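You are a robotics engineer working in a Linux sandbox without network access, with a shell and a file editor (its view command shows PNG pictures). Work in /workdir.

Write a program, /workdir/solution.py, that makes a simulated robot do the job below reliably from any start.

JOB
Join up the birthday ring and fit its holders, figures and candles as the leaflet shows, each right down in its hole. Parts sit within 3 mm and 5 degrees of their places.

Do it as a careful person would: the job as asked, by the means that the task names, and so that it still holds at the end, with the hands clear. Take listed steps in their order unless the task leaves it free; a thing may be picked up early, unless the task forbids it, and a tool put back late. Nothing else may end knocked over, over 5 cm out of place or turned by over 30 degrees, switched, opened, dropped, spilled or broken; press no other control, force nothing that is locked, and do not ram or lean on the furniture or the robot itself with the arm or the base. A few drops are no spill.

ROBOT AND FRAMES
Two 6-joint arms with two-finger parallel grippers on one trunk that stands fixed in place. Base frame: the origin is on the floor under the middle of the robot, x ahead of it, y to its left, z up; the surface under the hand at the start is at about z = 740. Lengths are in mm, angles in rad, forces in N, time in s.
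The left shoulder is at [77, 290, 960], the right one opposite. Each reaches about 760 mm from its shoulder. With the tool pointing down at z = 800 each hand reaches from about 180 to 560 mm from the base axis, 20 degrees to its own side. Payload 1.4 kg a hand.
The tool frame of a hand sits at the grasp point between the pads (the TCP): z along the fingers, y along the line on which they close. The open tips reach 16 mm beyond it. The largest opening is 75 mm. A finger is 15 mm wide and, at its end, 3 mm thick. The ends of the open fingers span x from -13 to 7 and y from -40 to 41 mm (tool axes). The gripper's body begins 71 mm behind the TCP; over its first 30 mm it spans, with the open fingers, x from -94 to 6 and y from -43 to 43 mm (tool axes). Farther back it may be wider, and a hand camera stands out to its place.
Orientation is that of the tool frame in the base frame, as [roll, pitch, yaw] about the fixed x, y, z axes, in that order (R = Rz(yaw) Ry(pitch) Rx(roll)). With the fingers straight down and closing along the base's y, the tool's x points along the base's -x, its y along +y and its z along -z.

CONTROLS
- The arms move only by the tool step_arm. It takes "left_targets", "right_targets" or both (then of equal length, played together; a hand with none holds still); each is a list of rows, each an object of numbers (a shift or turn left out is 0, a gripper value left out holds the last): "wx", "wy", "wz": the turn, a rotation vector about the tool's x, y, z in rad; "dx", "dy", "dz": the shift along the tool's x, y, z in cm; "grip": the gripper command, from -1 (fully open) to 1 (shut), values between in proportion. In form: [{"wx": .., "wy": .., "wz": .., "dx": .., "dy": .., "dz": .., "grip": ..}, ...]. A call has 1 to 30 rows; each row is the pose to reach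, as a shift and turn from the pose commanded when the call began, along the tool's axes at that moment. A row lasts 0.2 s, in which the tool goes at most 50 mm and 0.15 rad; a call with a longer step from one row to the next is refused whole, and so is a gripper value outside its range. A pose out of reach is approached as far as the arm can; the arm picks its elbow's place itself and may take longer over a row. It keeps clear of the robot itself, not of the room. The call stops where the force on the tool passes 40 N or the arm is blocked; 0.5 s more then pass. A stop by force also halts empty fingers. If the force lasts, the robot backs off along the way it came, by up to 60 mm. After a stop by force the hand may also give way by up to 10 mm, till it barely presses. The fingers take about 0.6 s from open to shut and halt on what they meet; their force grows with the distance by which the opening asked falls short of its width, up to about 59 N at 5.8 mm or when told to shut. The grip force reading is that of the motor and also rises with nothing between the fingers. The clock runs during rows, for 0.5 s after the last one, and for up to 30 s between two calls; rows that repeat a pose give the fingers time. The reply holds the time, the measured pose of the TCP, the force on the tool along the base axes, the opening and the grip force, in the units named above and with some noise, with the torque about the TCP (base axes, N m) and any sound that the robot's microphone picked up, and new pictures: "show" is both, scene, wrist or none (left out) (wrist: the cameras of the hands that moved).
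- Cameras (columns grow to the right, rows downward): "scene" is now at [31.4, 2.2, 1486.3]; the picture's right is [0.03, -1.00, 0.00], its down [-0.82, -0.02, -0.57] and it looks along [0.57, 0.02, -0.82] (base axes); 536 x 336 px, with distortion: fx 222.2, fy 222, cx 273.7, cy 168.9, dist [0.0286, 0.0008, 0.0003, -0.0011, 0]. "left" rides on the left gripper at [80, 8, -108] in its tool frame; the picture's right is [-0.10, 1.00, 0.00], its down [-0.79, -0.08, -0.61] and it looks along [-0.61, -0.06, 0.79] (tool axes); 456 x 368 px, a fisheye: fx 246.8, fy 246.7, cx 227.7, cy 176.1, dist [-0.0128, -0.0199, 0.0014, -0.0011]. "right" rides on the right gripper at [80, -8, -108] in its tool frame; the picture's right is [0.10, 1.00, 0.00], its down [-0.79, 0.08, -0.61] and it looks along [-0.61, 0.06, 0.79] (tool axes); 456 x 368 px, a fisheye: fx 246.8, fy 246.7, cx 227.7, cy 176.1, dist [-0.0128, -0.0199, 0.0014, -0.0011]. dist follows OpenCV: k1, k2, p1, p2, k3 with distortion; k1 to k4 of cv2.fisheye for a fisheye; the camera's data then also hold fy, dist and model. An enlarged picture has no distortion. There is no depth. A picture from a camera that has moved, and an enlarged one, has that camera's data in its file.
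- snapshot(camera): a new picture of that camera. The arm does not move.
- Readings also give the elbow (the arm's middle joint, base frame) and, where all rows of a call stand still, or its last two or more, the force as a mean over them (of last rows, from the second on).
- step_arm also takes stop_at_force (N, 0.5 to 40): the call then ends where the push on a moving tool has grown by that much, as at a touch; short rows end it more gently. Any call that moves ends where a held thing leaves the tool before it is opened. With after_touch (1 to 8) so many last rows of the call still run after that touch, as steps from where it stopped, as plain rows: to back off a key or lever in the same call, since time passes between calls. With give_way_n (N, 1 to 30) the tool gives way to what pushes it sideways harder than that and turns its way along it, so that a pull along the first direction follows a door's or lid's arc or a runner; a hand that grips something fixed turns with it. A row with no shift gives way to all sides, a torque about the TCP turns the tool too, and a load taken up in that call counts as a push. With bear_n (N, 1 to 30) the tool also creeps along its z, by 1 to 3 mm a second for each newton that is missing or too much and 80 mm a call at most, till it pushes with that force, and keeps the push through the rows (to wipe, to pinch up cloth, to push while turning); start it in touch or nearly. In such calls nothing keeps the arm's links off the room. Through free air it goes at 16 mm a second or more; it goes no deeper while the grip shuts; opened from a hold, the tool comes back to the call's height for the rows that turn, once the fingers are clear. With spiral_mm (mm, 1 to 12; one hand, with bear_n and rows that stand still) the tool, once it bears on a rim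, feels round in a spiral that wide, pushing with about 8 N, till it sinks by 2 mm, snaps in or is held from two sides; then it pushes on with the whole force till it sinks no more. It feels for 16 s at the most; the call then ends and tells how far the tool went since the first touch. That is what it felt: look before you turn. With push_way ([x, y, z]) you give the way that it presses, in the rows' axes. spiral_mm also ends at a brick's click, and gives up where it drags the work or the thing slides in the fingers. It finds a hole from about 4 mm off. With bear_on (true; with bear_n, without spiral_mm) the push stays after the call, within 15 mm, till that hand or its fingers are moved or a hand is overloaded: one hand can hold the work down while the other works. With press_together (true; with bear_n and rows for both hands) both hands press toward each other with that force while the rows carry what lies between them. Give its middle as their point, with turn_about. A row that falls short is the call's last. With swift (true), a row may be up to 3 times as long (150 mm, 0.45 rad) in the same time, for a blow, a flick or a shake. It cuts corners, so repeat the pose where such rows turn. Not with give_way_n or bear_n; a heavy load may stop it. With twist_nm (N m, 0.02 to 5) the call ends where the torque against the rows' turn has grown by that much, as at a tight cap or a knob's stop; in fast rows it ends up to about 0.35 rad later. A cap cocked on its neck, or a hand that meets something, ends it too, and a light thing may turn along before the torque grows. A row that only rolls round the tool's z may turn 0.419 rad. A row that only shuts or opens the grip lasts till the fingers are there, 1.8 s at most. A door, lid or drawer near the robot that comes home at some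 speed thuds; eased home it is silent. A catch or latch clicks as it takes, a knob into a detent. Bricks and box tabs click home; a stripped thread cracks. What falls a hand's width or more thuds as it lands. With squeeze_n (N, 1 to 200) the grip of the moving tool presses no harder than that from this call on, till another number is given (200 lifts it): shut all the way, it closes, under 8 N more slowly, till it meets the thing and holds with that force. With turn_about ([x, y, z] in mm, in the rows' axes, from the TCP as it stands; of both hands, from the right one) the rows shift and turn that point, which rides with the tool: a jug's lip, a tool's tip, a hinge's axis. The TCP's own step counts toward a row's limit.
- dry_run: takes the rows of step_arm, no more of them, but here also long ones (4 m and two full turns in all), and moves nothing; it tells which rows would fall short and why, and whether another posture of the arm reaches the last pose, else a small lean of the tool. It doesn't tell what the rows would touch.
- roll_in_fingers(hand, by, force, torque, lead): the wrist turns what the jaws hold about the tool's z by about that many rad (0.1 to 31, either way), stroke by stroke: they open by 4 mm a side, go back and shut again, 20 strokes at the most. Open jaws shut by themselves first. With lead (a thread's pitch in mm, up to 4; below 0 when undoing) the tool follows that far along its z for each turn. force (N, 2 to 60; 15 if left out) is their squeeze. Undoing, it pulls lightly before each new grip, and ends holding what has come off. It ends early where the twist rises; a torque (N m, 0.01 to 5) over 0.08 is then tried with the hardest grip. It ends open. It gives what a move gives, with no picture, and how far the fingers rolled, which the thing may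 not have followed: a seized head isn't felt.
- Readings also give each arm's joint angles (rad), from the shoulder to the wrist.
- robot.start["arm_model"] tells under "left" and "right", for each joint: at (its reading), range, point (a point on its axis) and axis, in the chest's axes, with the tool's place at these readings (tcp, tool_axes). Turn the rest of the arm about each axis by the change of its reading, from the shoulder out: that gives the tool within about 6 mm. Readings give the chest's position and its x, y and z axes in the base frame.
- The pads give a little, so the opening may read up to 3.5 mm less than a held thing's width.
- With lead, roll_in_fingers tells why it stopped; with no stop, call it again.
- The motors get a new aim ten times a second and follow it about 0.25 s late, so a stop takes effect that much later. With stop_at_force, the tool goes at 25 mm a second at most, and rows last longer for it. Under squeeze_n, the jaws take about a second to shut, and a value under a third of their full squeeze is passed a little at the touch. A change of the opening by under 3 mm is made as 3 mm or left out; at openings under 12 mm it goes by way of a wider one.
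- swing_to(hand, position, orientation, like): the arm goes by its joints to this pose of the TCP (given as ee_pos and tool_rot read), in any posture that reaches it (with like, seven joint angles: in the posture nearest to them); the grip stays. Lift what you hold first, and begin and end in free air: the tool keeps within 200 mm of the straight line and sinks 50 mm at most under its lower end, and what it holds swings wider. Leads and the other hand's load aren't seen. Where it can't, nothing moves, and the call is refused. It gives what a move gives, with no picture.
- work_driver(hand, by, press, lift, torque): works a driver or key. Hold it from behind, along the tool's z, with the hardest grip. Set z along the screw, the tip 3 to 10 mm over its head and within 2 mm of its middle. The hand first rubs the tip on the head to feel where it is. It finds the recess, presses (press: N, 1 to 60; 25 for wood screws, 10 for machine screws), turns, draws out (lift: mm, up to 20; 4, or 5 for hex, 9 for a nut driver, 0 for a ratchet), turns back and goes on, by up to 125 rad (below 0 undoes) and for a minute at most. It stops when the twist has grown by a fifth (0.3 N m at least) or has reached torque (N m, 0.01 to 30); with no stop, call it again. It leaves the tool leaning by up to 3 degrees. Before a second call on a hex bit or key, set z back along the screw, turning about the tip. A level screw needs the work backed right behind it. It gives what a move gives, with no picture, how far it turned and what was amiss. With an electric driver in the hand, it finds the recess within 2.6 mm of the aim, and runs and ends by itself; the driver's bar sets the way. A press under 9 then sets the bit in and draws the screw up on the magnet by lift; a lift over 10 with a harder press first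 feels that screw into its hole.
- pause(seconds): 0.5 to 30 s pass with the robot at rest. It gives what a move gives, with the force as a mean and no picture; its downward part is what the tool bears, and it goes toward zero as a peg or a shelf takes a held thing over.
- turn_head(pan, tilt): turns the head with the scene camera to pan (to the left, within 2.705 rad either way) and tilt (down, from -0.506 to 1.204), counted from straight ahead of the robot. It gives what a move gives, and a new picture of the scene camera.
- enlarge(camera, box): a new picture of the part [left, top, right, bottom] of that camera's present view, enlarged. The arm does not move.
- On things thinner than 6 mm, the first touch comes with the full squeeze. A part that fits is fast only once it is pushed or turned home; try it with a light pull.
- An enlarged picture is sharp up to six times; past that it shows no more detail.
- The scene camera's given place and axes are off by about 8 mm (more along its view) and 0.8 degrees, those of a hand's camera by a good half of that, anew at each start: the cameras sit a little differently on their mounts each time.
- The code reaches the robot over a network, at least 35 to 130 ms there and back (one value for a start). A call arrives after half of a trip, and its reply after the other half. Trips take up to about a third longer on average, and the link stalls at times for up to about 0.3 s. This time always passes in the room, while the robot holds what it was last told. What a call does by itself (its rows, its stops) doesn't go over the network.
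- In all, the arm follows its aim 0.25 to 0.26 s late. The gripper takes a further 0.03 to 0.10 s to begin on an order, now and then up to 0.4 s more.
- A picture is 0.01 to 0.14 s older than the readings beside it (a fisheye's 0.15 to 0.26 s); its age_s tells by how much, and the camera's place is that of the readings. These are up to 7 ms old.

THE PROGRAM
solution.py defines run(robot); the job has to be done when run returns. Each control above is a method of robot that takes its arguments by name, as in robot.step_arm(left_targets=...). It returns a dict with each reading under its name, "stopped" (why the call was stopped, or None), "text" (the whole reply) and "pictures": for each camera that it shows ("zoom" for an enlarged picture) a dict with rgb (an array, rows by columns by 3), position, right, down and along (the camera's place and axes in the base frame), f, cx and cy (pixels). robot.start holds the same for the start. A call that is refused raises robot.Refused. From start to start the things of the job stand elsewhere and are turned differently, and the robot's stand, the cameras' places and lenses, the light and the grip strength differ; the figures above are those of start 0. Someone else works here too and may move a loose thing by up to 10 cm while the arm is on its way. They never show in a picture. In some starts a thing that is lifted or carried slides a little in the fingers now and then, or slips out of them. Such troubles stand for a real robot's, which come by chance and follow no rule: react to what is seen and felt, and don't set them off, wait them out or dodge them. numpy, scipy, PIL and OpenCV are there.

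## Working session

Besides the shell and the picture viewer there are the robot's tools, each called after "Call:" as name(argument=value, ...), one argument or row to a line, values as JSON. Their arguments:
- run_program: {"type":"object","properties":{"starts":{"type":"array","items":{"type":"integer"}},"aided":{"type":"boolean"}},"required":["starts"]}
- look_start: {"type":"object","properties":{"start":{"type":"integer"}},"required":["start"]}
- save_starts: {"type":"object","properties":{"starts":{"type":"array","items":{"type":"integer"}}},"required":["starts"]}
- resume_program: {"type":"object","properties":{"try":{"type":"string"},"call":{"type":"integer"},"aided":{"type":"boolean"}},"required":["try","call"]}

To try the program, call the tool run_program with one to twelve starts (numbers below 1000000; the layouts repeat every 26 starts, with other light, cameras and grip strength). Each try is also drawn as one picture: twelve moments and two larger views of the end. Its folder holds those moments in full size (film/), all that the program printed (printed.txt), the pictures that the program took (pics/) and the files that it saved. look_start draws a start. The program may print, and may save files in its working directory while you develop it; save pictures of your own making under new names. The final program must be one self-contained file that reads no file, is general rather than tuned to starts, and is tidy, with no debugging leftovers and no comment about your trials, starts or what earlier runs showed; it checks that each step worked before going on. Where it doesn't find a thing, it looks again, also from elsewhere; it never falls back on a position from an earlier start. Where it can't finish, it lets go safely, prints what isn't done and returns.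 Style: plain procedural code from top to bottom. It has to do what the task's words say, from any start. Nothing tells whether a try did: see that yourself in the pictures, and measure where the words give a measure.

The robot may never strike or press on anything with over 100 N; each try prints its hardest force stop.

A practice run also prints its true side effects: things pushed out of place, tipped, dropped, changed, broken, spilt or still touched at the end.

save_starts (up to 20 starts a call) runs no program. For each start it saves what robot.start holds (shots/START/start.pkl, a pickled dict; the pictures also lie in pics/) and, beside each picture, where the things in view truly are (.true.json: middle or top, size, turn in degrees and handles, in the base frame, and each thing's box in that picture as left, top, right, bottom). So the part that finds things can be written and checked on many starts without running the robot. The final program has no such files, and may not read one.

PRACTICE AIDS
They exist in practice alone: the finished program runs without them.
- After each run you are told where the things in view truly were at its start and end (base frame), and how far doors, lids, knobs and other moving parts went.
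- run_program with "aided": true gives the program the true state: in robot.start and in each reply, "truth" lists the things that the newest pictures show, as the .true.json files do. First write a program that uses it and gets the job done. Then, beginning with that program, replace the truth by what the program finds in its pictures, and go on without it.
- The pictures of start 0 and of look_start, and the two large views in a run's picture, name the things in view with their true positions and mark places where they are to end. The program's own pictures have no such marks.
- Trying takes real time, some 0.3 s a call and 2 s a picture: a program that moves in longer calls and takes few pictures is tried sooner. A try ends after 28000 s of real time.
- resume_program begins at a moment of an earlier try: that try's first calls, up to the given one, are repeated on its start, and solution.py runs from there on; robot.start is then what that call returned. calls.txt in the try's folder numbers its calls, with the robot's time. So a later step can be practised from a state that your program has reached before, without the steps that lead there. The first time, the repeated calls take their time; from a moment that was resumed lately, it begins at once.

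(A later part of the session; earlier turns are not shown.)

```bash
cd /workdir; cat > solution.py <<'E'
import numpy as np, pickle, cv2
from scipy.spatial.transform import Rotation as Rot

def run(robot):
    log=[]
    def keep(r,tag):
        log.append((tag,r)); print(tag, r['text'][:1500]); return r
    r=keep(robot.swing_to(hand='left',position=[250,520,1000],orientation=[np.pi,0,np.pi]),'l')
    r=keep(robot.swing_to(hand='right',position=[250,-450,1000],orientation=[np.pi,0,np.pi]),'r')
    r=keep(robot.turn_head(pan=0.27,tilt=0.75),'head')
    p=r['pictures']['scene']
    def px(P):
        d=np.array(P)-p['position']
        return p['cx']+p['f']*d@p['right']/(d@p['along']), p['cy']+p['f']*d@p['down']/(d@p['along'])
    u,v=px([720,205,900])
    u=int(u);v=int(v)
    keep(robot.enlarge(camera='scene',box=[u-90,v-70,u+90,v+70]),'z')
    for du in (-40,0,40):
        for dv in (-28,28):
            keep(robot.enlarge(camera='scene',box=[u+du-45,v+dv-28,u+du+45,v+dv+28]),'z')
    r=keep(robot.turn_head(pan=0.27,tilt=1.0),'head')
    p=r['pictures']['scene']
    for P in ([480,205,760],[480,-60,780],[350,-60,760]):
        u,v=px(P);u=int(u);v=int(v)
        keep(robot.enlarge(camera='scene',box=[u-45,v-28,u+45,v+28]),'z')
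    pickle.dump(log,open('log.pkl','wb'))
E
```

```text
(no output)
```

Call:
run_program(
  starts=[0],
  aided=true,
)

```text
start 0: the program ran to its end; ended at 6 s after 14 calls; force stops 0; side effects: none; picture: runs/004_start0/film.png
truly, at the start (base frame, mm): blue ring piece middle [480.0, 205.0, 758.0], turned -90.0 degrees; orange ring piece middle [549.0, 550.0, 758.0], turned 67.0 degrees; pink ring piece middle [374.0, 563.0, 758.0], turned 106.0 degrees; candle holder middle [370.0, -2.0, 760.0], turned 1.0 degrees; birthday candle middle [535.0, 40.0, 792.0], turned -90.0 degrees; candle holder middle [398.0, -73.0, 760.0], turned 5.0 degrees; birthday candle middle [535.0, 0.0, 792.0], turned -90.0 degrees; candle holder middle [423.0, -199.0, 752.0], turned 15.0 degrees; birthday candle middle [535.0, -40.0, 792.0], turned -90.0 degrees; candle holder middle [317.0, 15.0, 760.0], turned -90.0 degrees; birthday candle middle [535.0, -80.0, 792.0], turned -90.0 degrees; candle holder middle [337.0, -86.0, 760.0], turned 38.0 degrees; birthday candle middle [535.0, -120.0, 792.0], turned -90.0 degrees; candle holder middle [319.0, -171.0, 760.0], turned 145.0 degrees; birthday candle middle [535.0, -160.0, 792.0], turned -90.0 degrees; toadstool figure middle [488.0, -63.0, 777.0], turned 0.0 degrees
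truly, at the end (base frame, mm): blue ring piece middle [480.0, 205.0, 758.0], turned -90.0 degrees; orange ring piece middle [549.0, 550.0, 758.0], turned 67.0 degrees; pink ring piece middle [374.0, 563.0, 758.0], turned 106.0 degrees; candle holder middle [370.0, -2.0, 760.0], turned 1.0 degrees; birthday candle middle [535.0, 40.0, 792.0], turned -90.0 degrees; candle holder middle [398.0, -73.0, 760.0], turned 5.0 degrees; birthday candle middle [535.0, 0.0, 792.0], turned -90.0 degrees; candle holder middle [423.0, -199.0, 752.0], turned 15.0 degrees; birthday candle middle [535.0, -40.0, 792.0], turned -90.0 degrees; candle holder middle [317.0, 15.0, 760.0], turned -90.0 degrees; birthday candle middle [535.0, -80.0, 792.0], turned -90.0 degrees; candle holder middle [337.0, -86.0, 760.0], turned 38.0 degrees; birthday candle middle [535.0, -120.0, 792.0], turned -90.0 degrees; candle holder middle [319.0, -171.0, 760.0], turned 145.0 degrees; birthday candle middle [535.0, -160.0, 792.0], turned -90.0 degrees; toadstool figure middle [488.0, -63.0, 777.0], turned 0.0 degrees
5.1
left_grasp_force: 0.1
left_joint angles: [-0.756, 0.195, 0.0, 1.534, 1.408, 1.576, -0.757]
left_elbow: [112.0, 348.9, 1219.0]
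right_ee_pos: [251.3, -452.2, 999.5]
right_tool_rot: [-3.133, -0.005, 3.14]
right_contact_force: [-0.1, -0.2, -0.1]
right_ft_torque: [-0.03, 0.0, -0.04]
right_width: 75.1
right_grasp_force: 0.1
right_joint angles: [-0.569, 0.031, 0.0, 1.716, 1.393, 1.58, -0.567]
right_elbow: [84.1, -315.0, 1223.9]
chest position: [-0.1, 0.1, 960.0]
chest axes: [[1.0, -0.0001, 0.0], [0.0001, 1.0, 0.0], [0.0, 0.0, 1.0]]
head pan, tilt: [0.028, 0.97]
head t: 4.4
left_ee_pos: [250.7, 522.4, 999.2]
left_tool_rot: [3.136, -0.002, 3.14]
left_contact_force: [0.4, -0.5, -0.1]
left_ft_torque: [0.04, -0.01, -0.01]
left_width: 75.1
left_grasp_force: 0.0
left_joint angles: [-0.756, 0.195, 0.0, 1.534, 1.408, 1.576, -0.757]
left_elbow: [112.0, 348.9, 1219.0]
right_ee_pos: [251.4, -452.2, 999.2]
right_tool_rot: [-3.133, -0.005, 3.14]
right_contact_force: [0.4, 0.2, 0.3]
right_ft_torque: [0.02, -0.02, -0.01]
right_width: 75.1
right_grasp_force: 0.1
right_joint angles: [-0.569, 0.031, 0.0, 1.717, 1.391, 1.58, -0.567]
right_elbow: [84.1, -315.0, 1223.9]
chest position: [-0.1, 0.1, 960.0]
chest axes: [[1.0, 0.0, 0.0], [0.0, 1.0, 0.0], [0.0, 0.0, 1.0]]
head pan, tilt: [0.271, 0.75]
z 2.37 times; it has an f, cx and cy of its own
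z 5.93 times; it has an f, cx and cy of its own
z 5.93 times; it has an f, cx and cy of its own
z 5.93 times; it has an f, cx and cy of its own
z 5.93 times; it has an f, cx and cy of its own
z 5.93 times; it has an f, cx and cy of its own
z 5.93 times; it has an f, cx and cy of its own
head t: 6.1
left_ee_pos: [250.7, 522.4, 999.2]
left_tool_rot: [3.136, -0.002, 3.14]
left_contact_force: [1.6, -0.3, 0.4]
left_ft_torque: [0.04, -0.01, -0.01]
left_width: 75.1
left_grasp_force: 0.0
left_joint angles: [-0.756, 0.195, 0.0, 1.534, 1.41, 1.576, -0.757]
left_elbow: [112.0, 348.9, 1219.0]
right_ee_pos: [251.3, -452.2, 999.2]
right_tool_rot: [-3.133, -0.005, 3.14]
right_contact_force: [0.4, 0.9, 0.6]
right_ft_torque: [-0.01, 0.05, -0.02]
right_width: 75.1
right_grasp_force: 0.1
right_joint angles: [-0.569, 0.031, 0.0, 1.717, 1.391, 1.58, -0.567]
right_elbow: [84.1, -315.0, 1223.9]
chest position: [-0.1, 0.1, 960.0]
chest axes: [[1.0, 0.0, 0.0], [0.0, 1.0, 0.0], [0.0, 0.0, 1.0]]
head pan, tilt: [0.271, 1.002]
z 5.92 times; it has an f, cx and cy of its own
z 5.93 times; it has an f, cx and cy of its own
z 5.93 times; it has an f, cx and cy of its own
```

```bash
cd /workdir; ls -R runs/004_start0 | head -80; cat runs/004_start0/calls.txt
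```

```text
runs/004_start0:
calls.txt
film
film.png
log.pkl
pics
printed.txt
solution.py

runs/004_start0/film:
00_0s.png
01_0s.png
02_4s.png
03_4s.png
04_4s.png
05_4s.png
06_6s.png
07_6s.png
08_6s.png
09_6s.png
10_6s.png
11_6s.png

runs/004_start0/pics:
000_left.json
000_left.png
000_right.json
000_right.png
000_scene.json
000_scene.png
003_scene.json
003_scene.png
004_zoom.json
004_zoom.png
005_zoom.json
005_zoom.png
006_zoom.json
006_zoom.png
007_zoom.json
007_zoom.png
008_zoom.json
008_zoom.png
009_zoom.json
009_zoom.png
010_zoom.json
010_zoom.png
011_scene.json
011_scene.png
012_zoom.json
012_zoom.png
013_zoom.json
013_zoom.png
014_zoom.json
014_zoom.png
1 1.6 s swing_to
2 3.1 s swing_to
3 4.4 s turn_head
4 4.4 s enlarge
5 4.5 s enlarge
6 4.6 s enlarge
7 4.6 s enlarge
8 4.7 s enlarge
9 4.8 s enlarge
10 4.9 s enlarge
11 6.1 s turn_head
12 6.2 s enlarge
13 6.2 s enlarge
14 6.3 s enlarge
```

View /workdir/runs/004_start0/film.png

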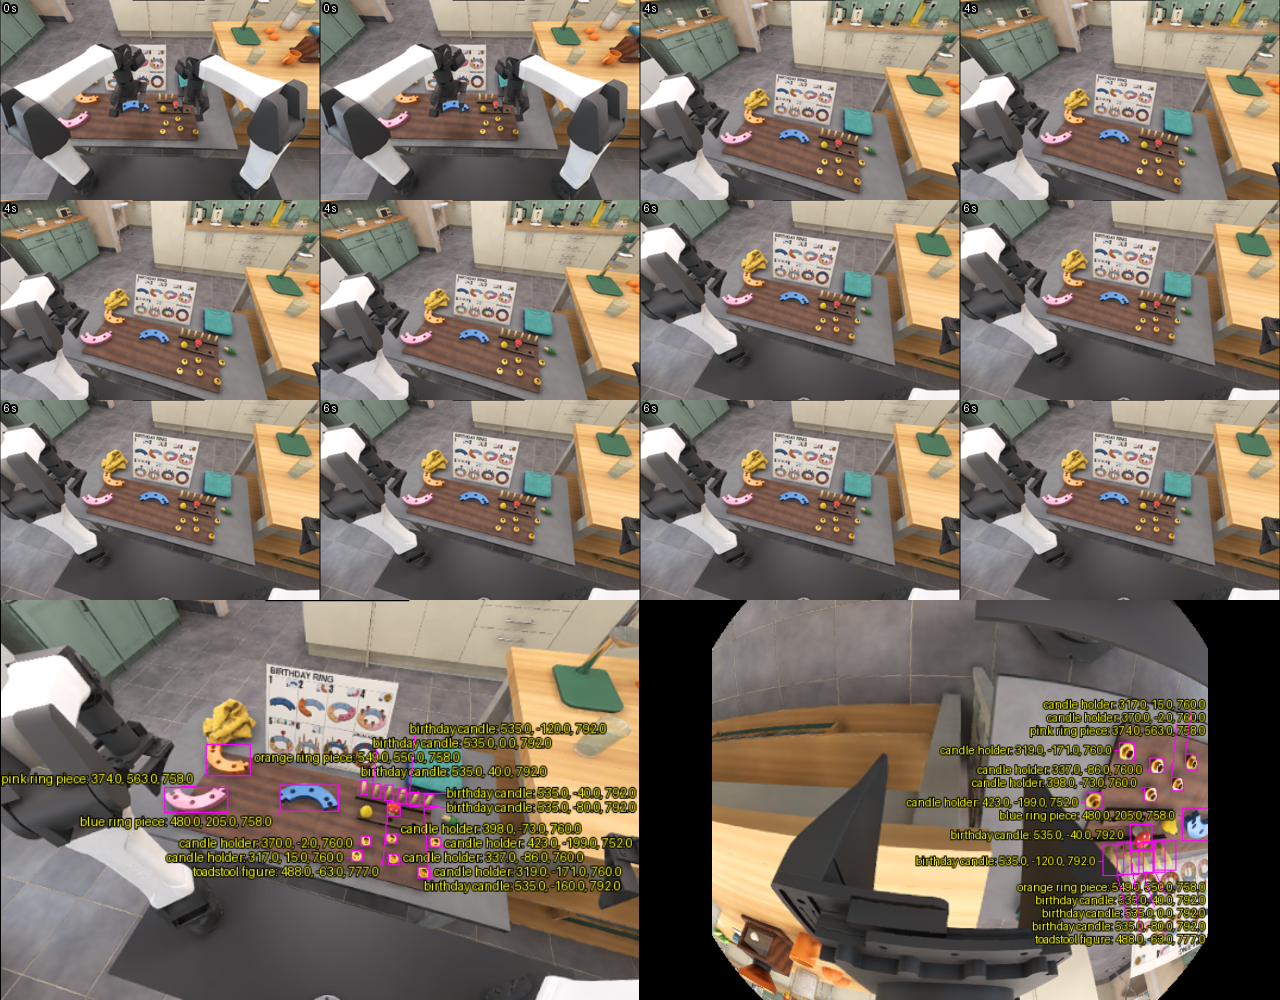

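```bash
cd /workdir; cat > tmp/grid.py <<'E'
import sys,cv2,numpy as np
out=sys.argv[1]; n=int(sys.argv[2]); sc=float(sys.argv[3])
ims=[cv2.imread(f) for f in sys.argv[4:]]
ims=[cv2.resize(i,None,fx=sc,fy=sc,interpolation=cv2.INTER_CUBIC if sc>1 else cv2.INTER_AREA) for i in ims]
H=max(i.shape[0] for i in ims);W=max(i.shape[1] for i in ims)
R=(len(ims)+n-1)//n
o=np.zeros((R*H,n*W,3),np.uint8)
for k,i in enumerate(ims):
    o[k//n*H:k//n*H+i.shape[0],k%n*W:k%n*W+i.shape[1]]=i
    cv2.putText(o,sys.argv[4+k].split('/')[-1][:-4],(k%n*W+3,k//n*H+14),0,0.45,(0,255,255),1)
cv2.imwrite(out,o)
E
P=runs/004_start0/pics; python3 tmp/grid.py tmp/a.png 3 1 $P/005_zoom.png $P/007_zoom.png $P/009_zoom.png $P/006_zoom.png $P/008_zoom.png $P/010_zoom.png $P/012_zoom.png $P/013_zoom.png $P/014_zoom.png; cat $P/005_zoom.json
```

```text
{"position": [41.2, 24.3, 1504.8], "right": [0.2679, -0.9634, 0.0], "down": [-0.6569, -0.1827, -0.7316], "along": [0.7048, 0.196, -0.6818], "f": 1316.8, "cx": 495.8, "cy": 384.3, "age_s": 0.032}
```

View /workdir/tmp/a.png

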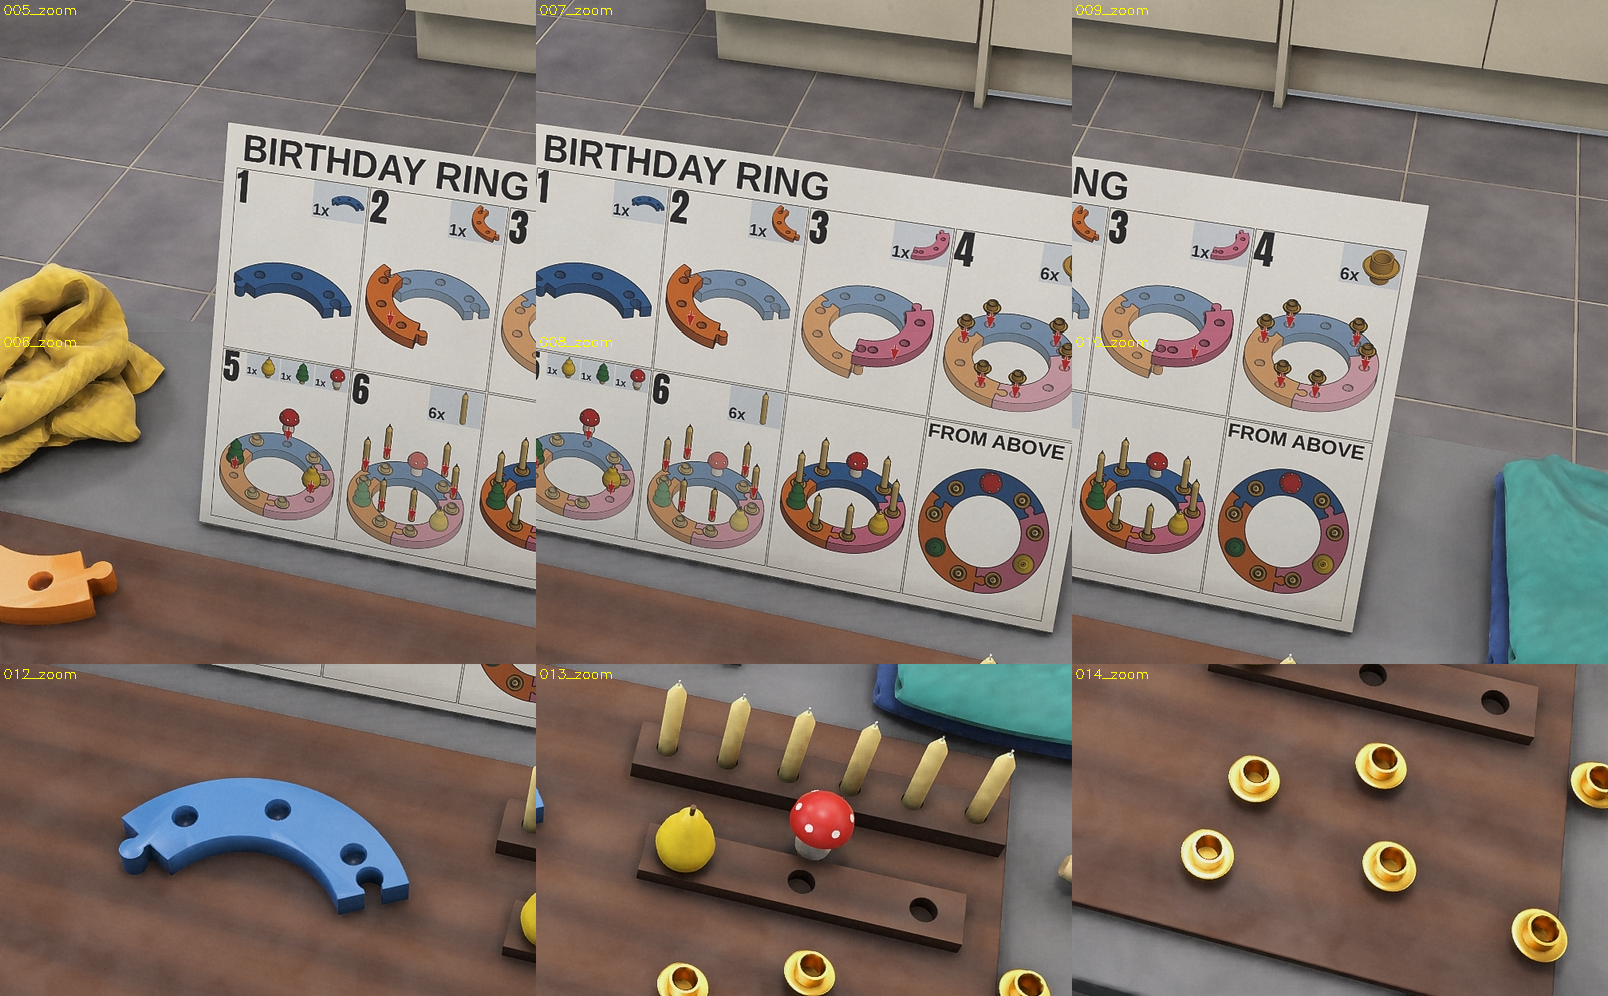

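```bash
cd /workdir; cat > solution.py <<'E'
import numpy as np, pickle, cv2
from scipy.spatial.transform import Rotation as Rot

def run(robot):
    log=[]
    def keep(r,tag):
        log.append((tag,r)); return r
    r=keep(robot.swing_to(hand='left',position=[60,560,1030],orientation=[np.pi,0,np.pi+1.3]),'l')
    r=keep(robot.swing_to(hand='right',position=[230,-450,1030],orientation=[np.pi,0,np.pi-0.5]),'r')
    r=keep(robot.turn_head(pan=0.3,tilt=1.0),'head')
    p=r['pictures']['scene']
    def px(P):
        d=np.array(P)-p['position']
        return p['cx']+p['f']*d@p['right']/(d@p['along']), p['cy']+p['f']*d@p['down']/(d@p['along'])
    b=[t for t in r['truth'] if 'candle' in t['name'] and 'holder' not in t['name']][0]['centre']
    dx,dy=b[0]-535,b[1]-40
    for P,w in (([720+dx,205+dy,830],70),([430+dx,-100+dy,760],70),([420+dx,560+dy,760],80),([420+dx,205+dy,760],70),([480+dx,-130+dy,780],45)):
        u,v=px(P);u=int(u);v=int(v);h=int(w*336/536)
        keep(robot.enlarge(camera='scene',box=[u-w,v-h,u+w,v+h]),'z')
    pickle.dump(log,open('log.pkl','wb'))
E
```

```text
(no output)
```

Call:
run_program(
  starts=[11,6],
  aided=true,
)

```text
start 11: the program ran to its end; ended at 5 s after 8 calls; force stops 0; side effects: none; picture: runs/005_start11/film.png
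truly, at the start (base frame, mm): blue ring piece middle [355.0, 109.0, 758.0], turned -170.0 degrees; orange ring piece middle [563.0, 547.0, 758.0], turned -133.0 degrees; pink ring piece middle [316.0, 551.0, 758.0], turned 137.0 degrees; candle holder middle [400.0, -14.0, 760.0], turned -15.0 degrees; birthday candle middle [535.0, 40.0, 792.0], turned -90.0 degrees; candle holder middle [385.0, -60.0, 760.0], turned -90.0 degrees; birthday candle middle [535.0, 0.0, 792.0], turned -90.0 degrees; candle holder middle [404.0, -133.0, 760.0], turned 175.0 degrees; birthday candle middle [535.0, -40.0, 792.0], turned -90.0 degrees; candle holder middle [345.0, 7.0, 760.0], turned -26.0 degrees; birthday candle middle [535.0, -80.0, 792.0], turned -90.0 degrees; candle holder middle [317.0, -60.0, 760.0], turned -90.0 degrees; birthday candle middle [535.0, -120.0, 792.0], turned -90.0 degrees; candle holder middle [332.0, -166.0, 760.0], turned 161.0 degrees; birthday candle middle [535.0, -160.0, 792.0], turned -90.0 degrees; toadstool figure middle [460.0, -60.0, 777.0], turned -90.0 degrees
truly, at the end (base frame, mm): blue ring piece middle [355.0, 109.0, 758.0], turned -170.0 degrees; orange ring piece middle [563.0, 547.0, 758.0], turned -133.0 degrees; pink ring piece middle [316.0, 551.0, 758.0], turned 137.0 degrees; candle holder middle [400.0, -14.0, 760.0], turned -15.0 degrees; birthday candle middle [535.0, 40.0, 792.0], turned -90.0 degrees; candle holder middle [385.0, -60.0, 760.0], turned -90.0 degrees; birthday candle middle [535.0, 0.0, 792.0], turned -90.0 degrees; candle holder middle [404.0, -133.0, 760.0], turned 175.0 degrees; birthday candle middle [535.0, -40.0, 792.0], turned -90.0 degrees; candle holder middle [345.0, 7.0, 760.0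], turned -26.0 degrees; birthday candle middle [535.0, -80.0, 792.0], turned -90.0 degrees; candle holder middle [317.0, -60.0, 760.0], turned -90.0 degrees; birthday candle middle [535.0, -120.0, 792.0], turned -90.0 degrees; candle holder middle [332.0, -166.0, 760.0], turned 161.0 degrees; birthday candle middle [535.0, -160.0, 792.0], turned -90.0 degrees; toadstool figure middle [460.0, -60.0, 777.0], turned -90.0 degrees

start 6: the program ran to its end; ended at 4 s after 8 calls; force stops 0; side effects: none; picture: runs/005_start6/film.png
truly, at the start (base frame, mm): blue ring piece middle [430.0, 255.0, 758.0], turned -90.0 degrees; orange ring piece middle [496.0, 592.0, 758.0], turned -25.0 degrees; pink ring piece middle [264.0, 593.0, 758.0], turned -112.0 degrees; candle holder middle [335.0, 65.0, 760.0], turned -90.0 degrees; birthday candle middle [485.0, 90.0, 792.0], turned -90.0 degrees; candle holder middle [355.0, 12.0, 760.0], turned 131.0 degrees; birthday candle middle [485.0, 50.0, 792.0], turned -90.0 degrees; candle holder middle [378.0, -149.0, 752.0], turned -177.0 degrees; birthday candle middle [485.0, 10.0, 792.0], turned -90.0 degrees; candle holder middle [267.0, 35.0, 760.0], turned 138.0 degrees; birthday candle middle [485.0, -30.0, 792.0], turned -90.0 degrees; candle holder middle [285.0, -28.0, 760.0], turned 175.0 degrees; birthday candle middle [485.0, -70.0, 792.0], turned -90.0 degrees; candle holder middle [281.0, -156.0, 752.0], turned 10.0 degrees; birthday candle middle [485.0, -110.0, 792.0], turned -90.0 degrees; toadstool figure middle [410.0, -10.0, 777.0], turned -90.0 degrees
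truly, at the end (base frame, mm): blue ring piece middle [430.0, 255.0, 758.0], turned -90.0 degrees; orange ring piece middle [496.0, 592.0, 758.0], turned -25.0 degrees; pink ring piece middle [264.0, 593.0, 758.0], turned -112.0 degrees; candle holder middle [335.0, 65.0, 760.0], turned -90.0 degrees; birthday candle middle [485.0, 90.0, 792.0], turned -90.0 degrees; candle holder middle [355.0, 12.0, 760.0], turned 131.0 degrees; birthday candle middle [485.0, 50.0, 792.0], turned -90.0 degrees; candle holder middle [378.0, -149.0, 752.0], turned -177.0 degrees; birthday candle middle [485.0, 10.0, 792.0], turned -90.0 degrees; candle holder middle [267.0, 35.0, 760.0], turned 138.0 degrees; birthday candle middle [485.0, -30.0, 792.0], turned -90.0 degrees; candle holder middle [285.0, -28.0, 760.0], turned 175.0 degrees; birthday candle middle [485.0, -70.0, 792.0], turned -90.0 degrees; candle holder middle [281.0, -156.0, 752.0], turned 10.0 degrees; birthday candle middle [485.0, -110.0, 792.0], turned -90.0 degrees; toadstool figure middle [410.0, -10.0, 777.0], turned -90.0 degrees
```

```bash
cd /workdir; python3 tmp/grid.py tmp/a.png 3 1 runs/005_start11/pics/00[3-8]*.png runs/005_start6/pics/00[3-8]*.png
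```

```text
(no output)
```

View /workdir/tmp/a.png

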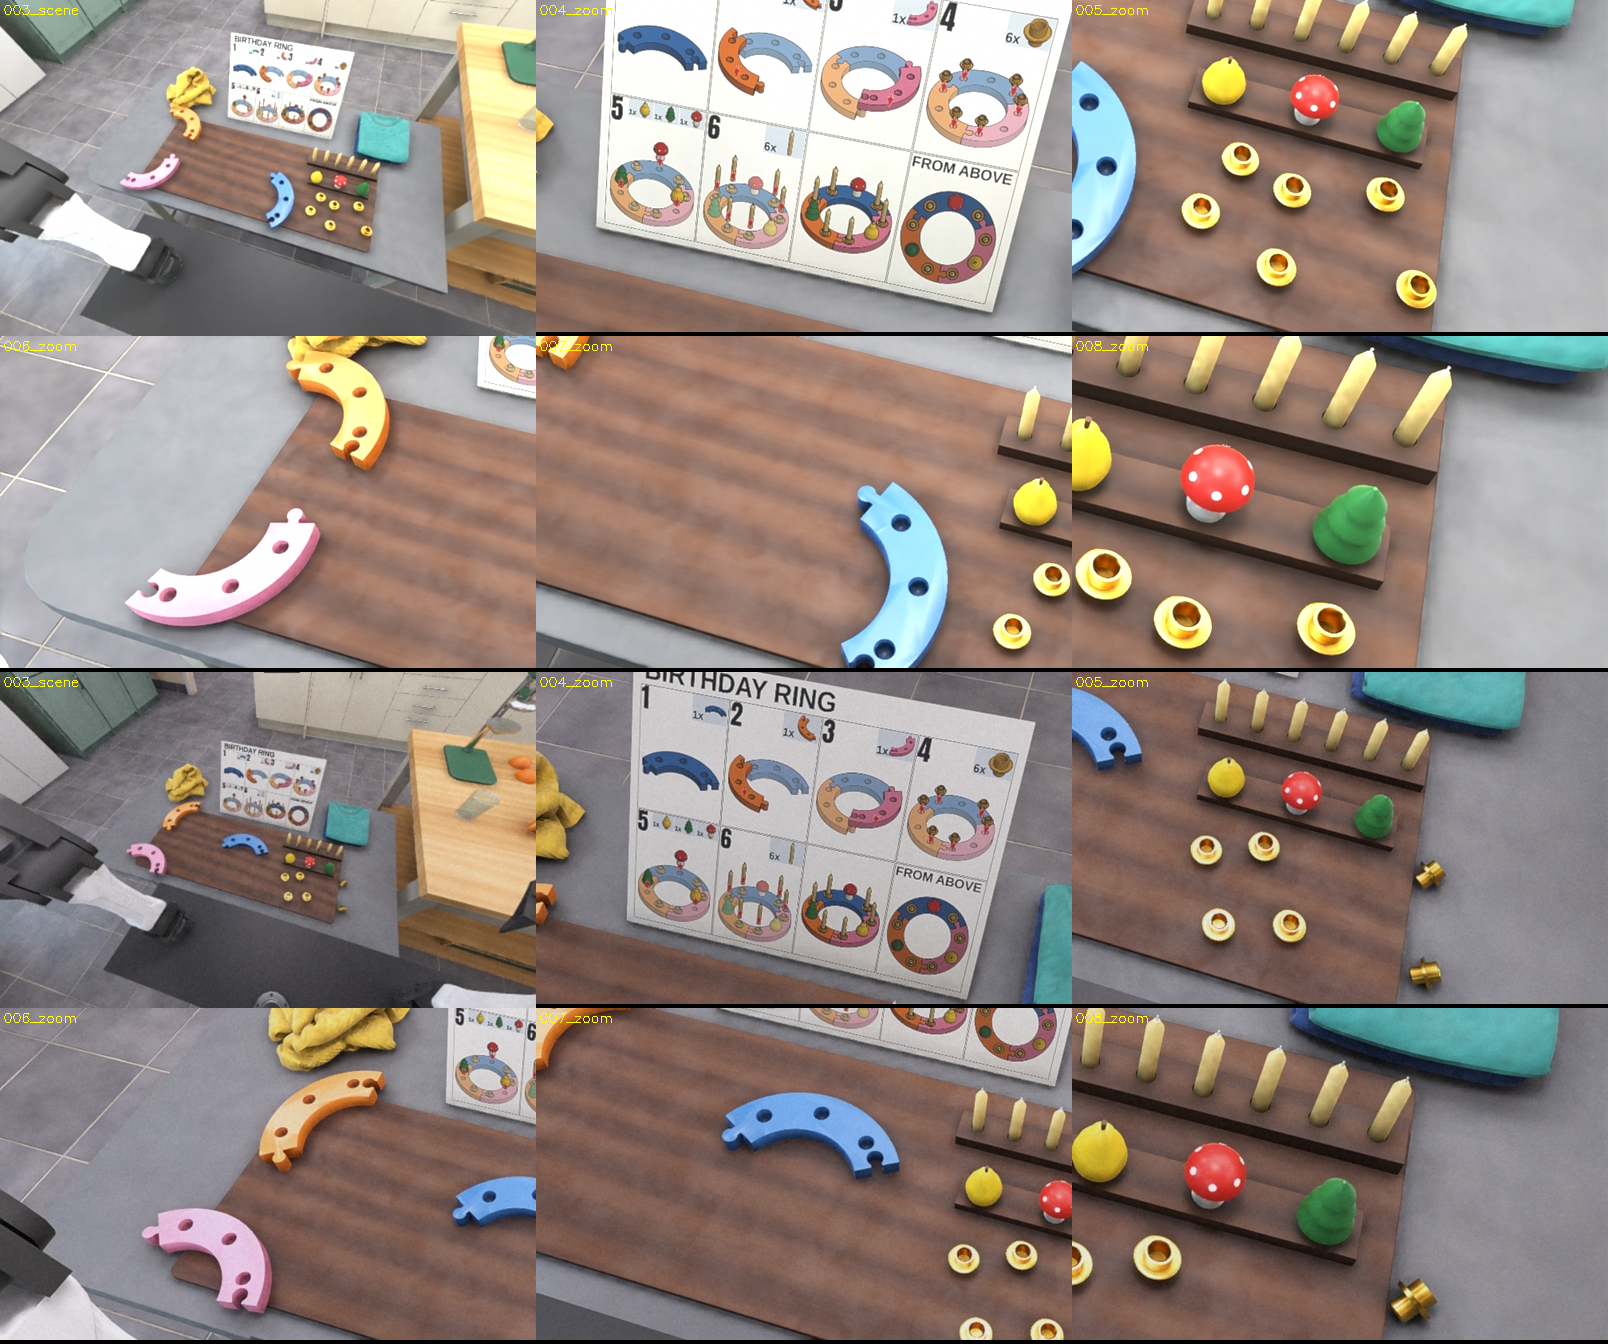

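```bash
cd /workdir; cat > solution.py <<'E'
import numpy as np, pickle, cv2

def run(robot):
    log=[]
    def keep(r,tag):
        log.append((tag,r)); return r
    r=keep(robot.swing_to(hand='left',position=[60,560,1030],orientation=[np.pi,0,np.pi+1.3]),'l')
    r=keep(robot.swing_to(hand='right',position=[230,-450,1030],orientation=[np.pi,0,np.pi-0.5]),'r')
    r=keep(robot.turn_head(pan=0.3,tilt=1.0),'head')
    p=r['pictures']['scene']
    def px(P):
        d=np.array(P)-p['position']
        return p['cx']+p['f']*d@p['right']/(d@p['along']), p['cy']+p['f']*d@p['down']/(d@p['along'])
    b=[t for t in r['truth'] if 'candle' in t['name'] and 'holder' not in t['name']][0]['centre']
    dx,dy=b[0]-535,b[1]-40
    for P,w in (([700+dx,205+dy,830],60),([430+dx,-90+dy,760],70),([420+dx,560+dy,760],80),([420+dx,205+dy,760],70),([480+dx,-100+dy,780],45),([350+dx,-100+dy,760],45)):
        u,v=px(P);u=int(u);v=int(v);h=int(w*336/536)
        keep(robot.enlarge(camera='scene',box=[u-w,v-h,u+w,v+h]),'z')
    pickle.dump(log,open('log.pkl','wb'))
E
```

```text
(no output)
```

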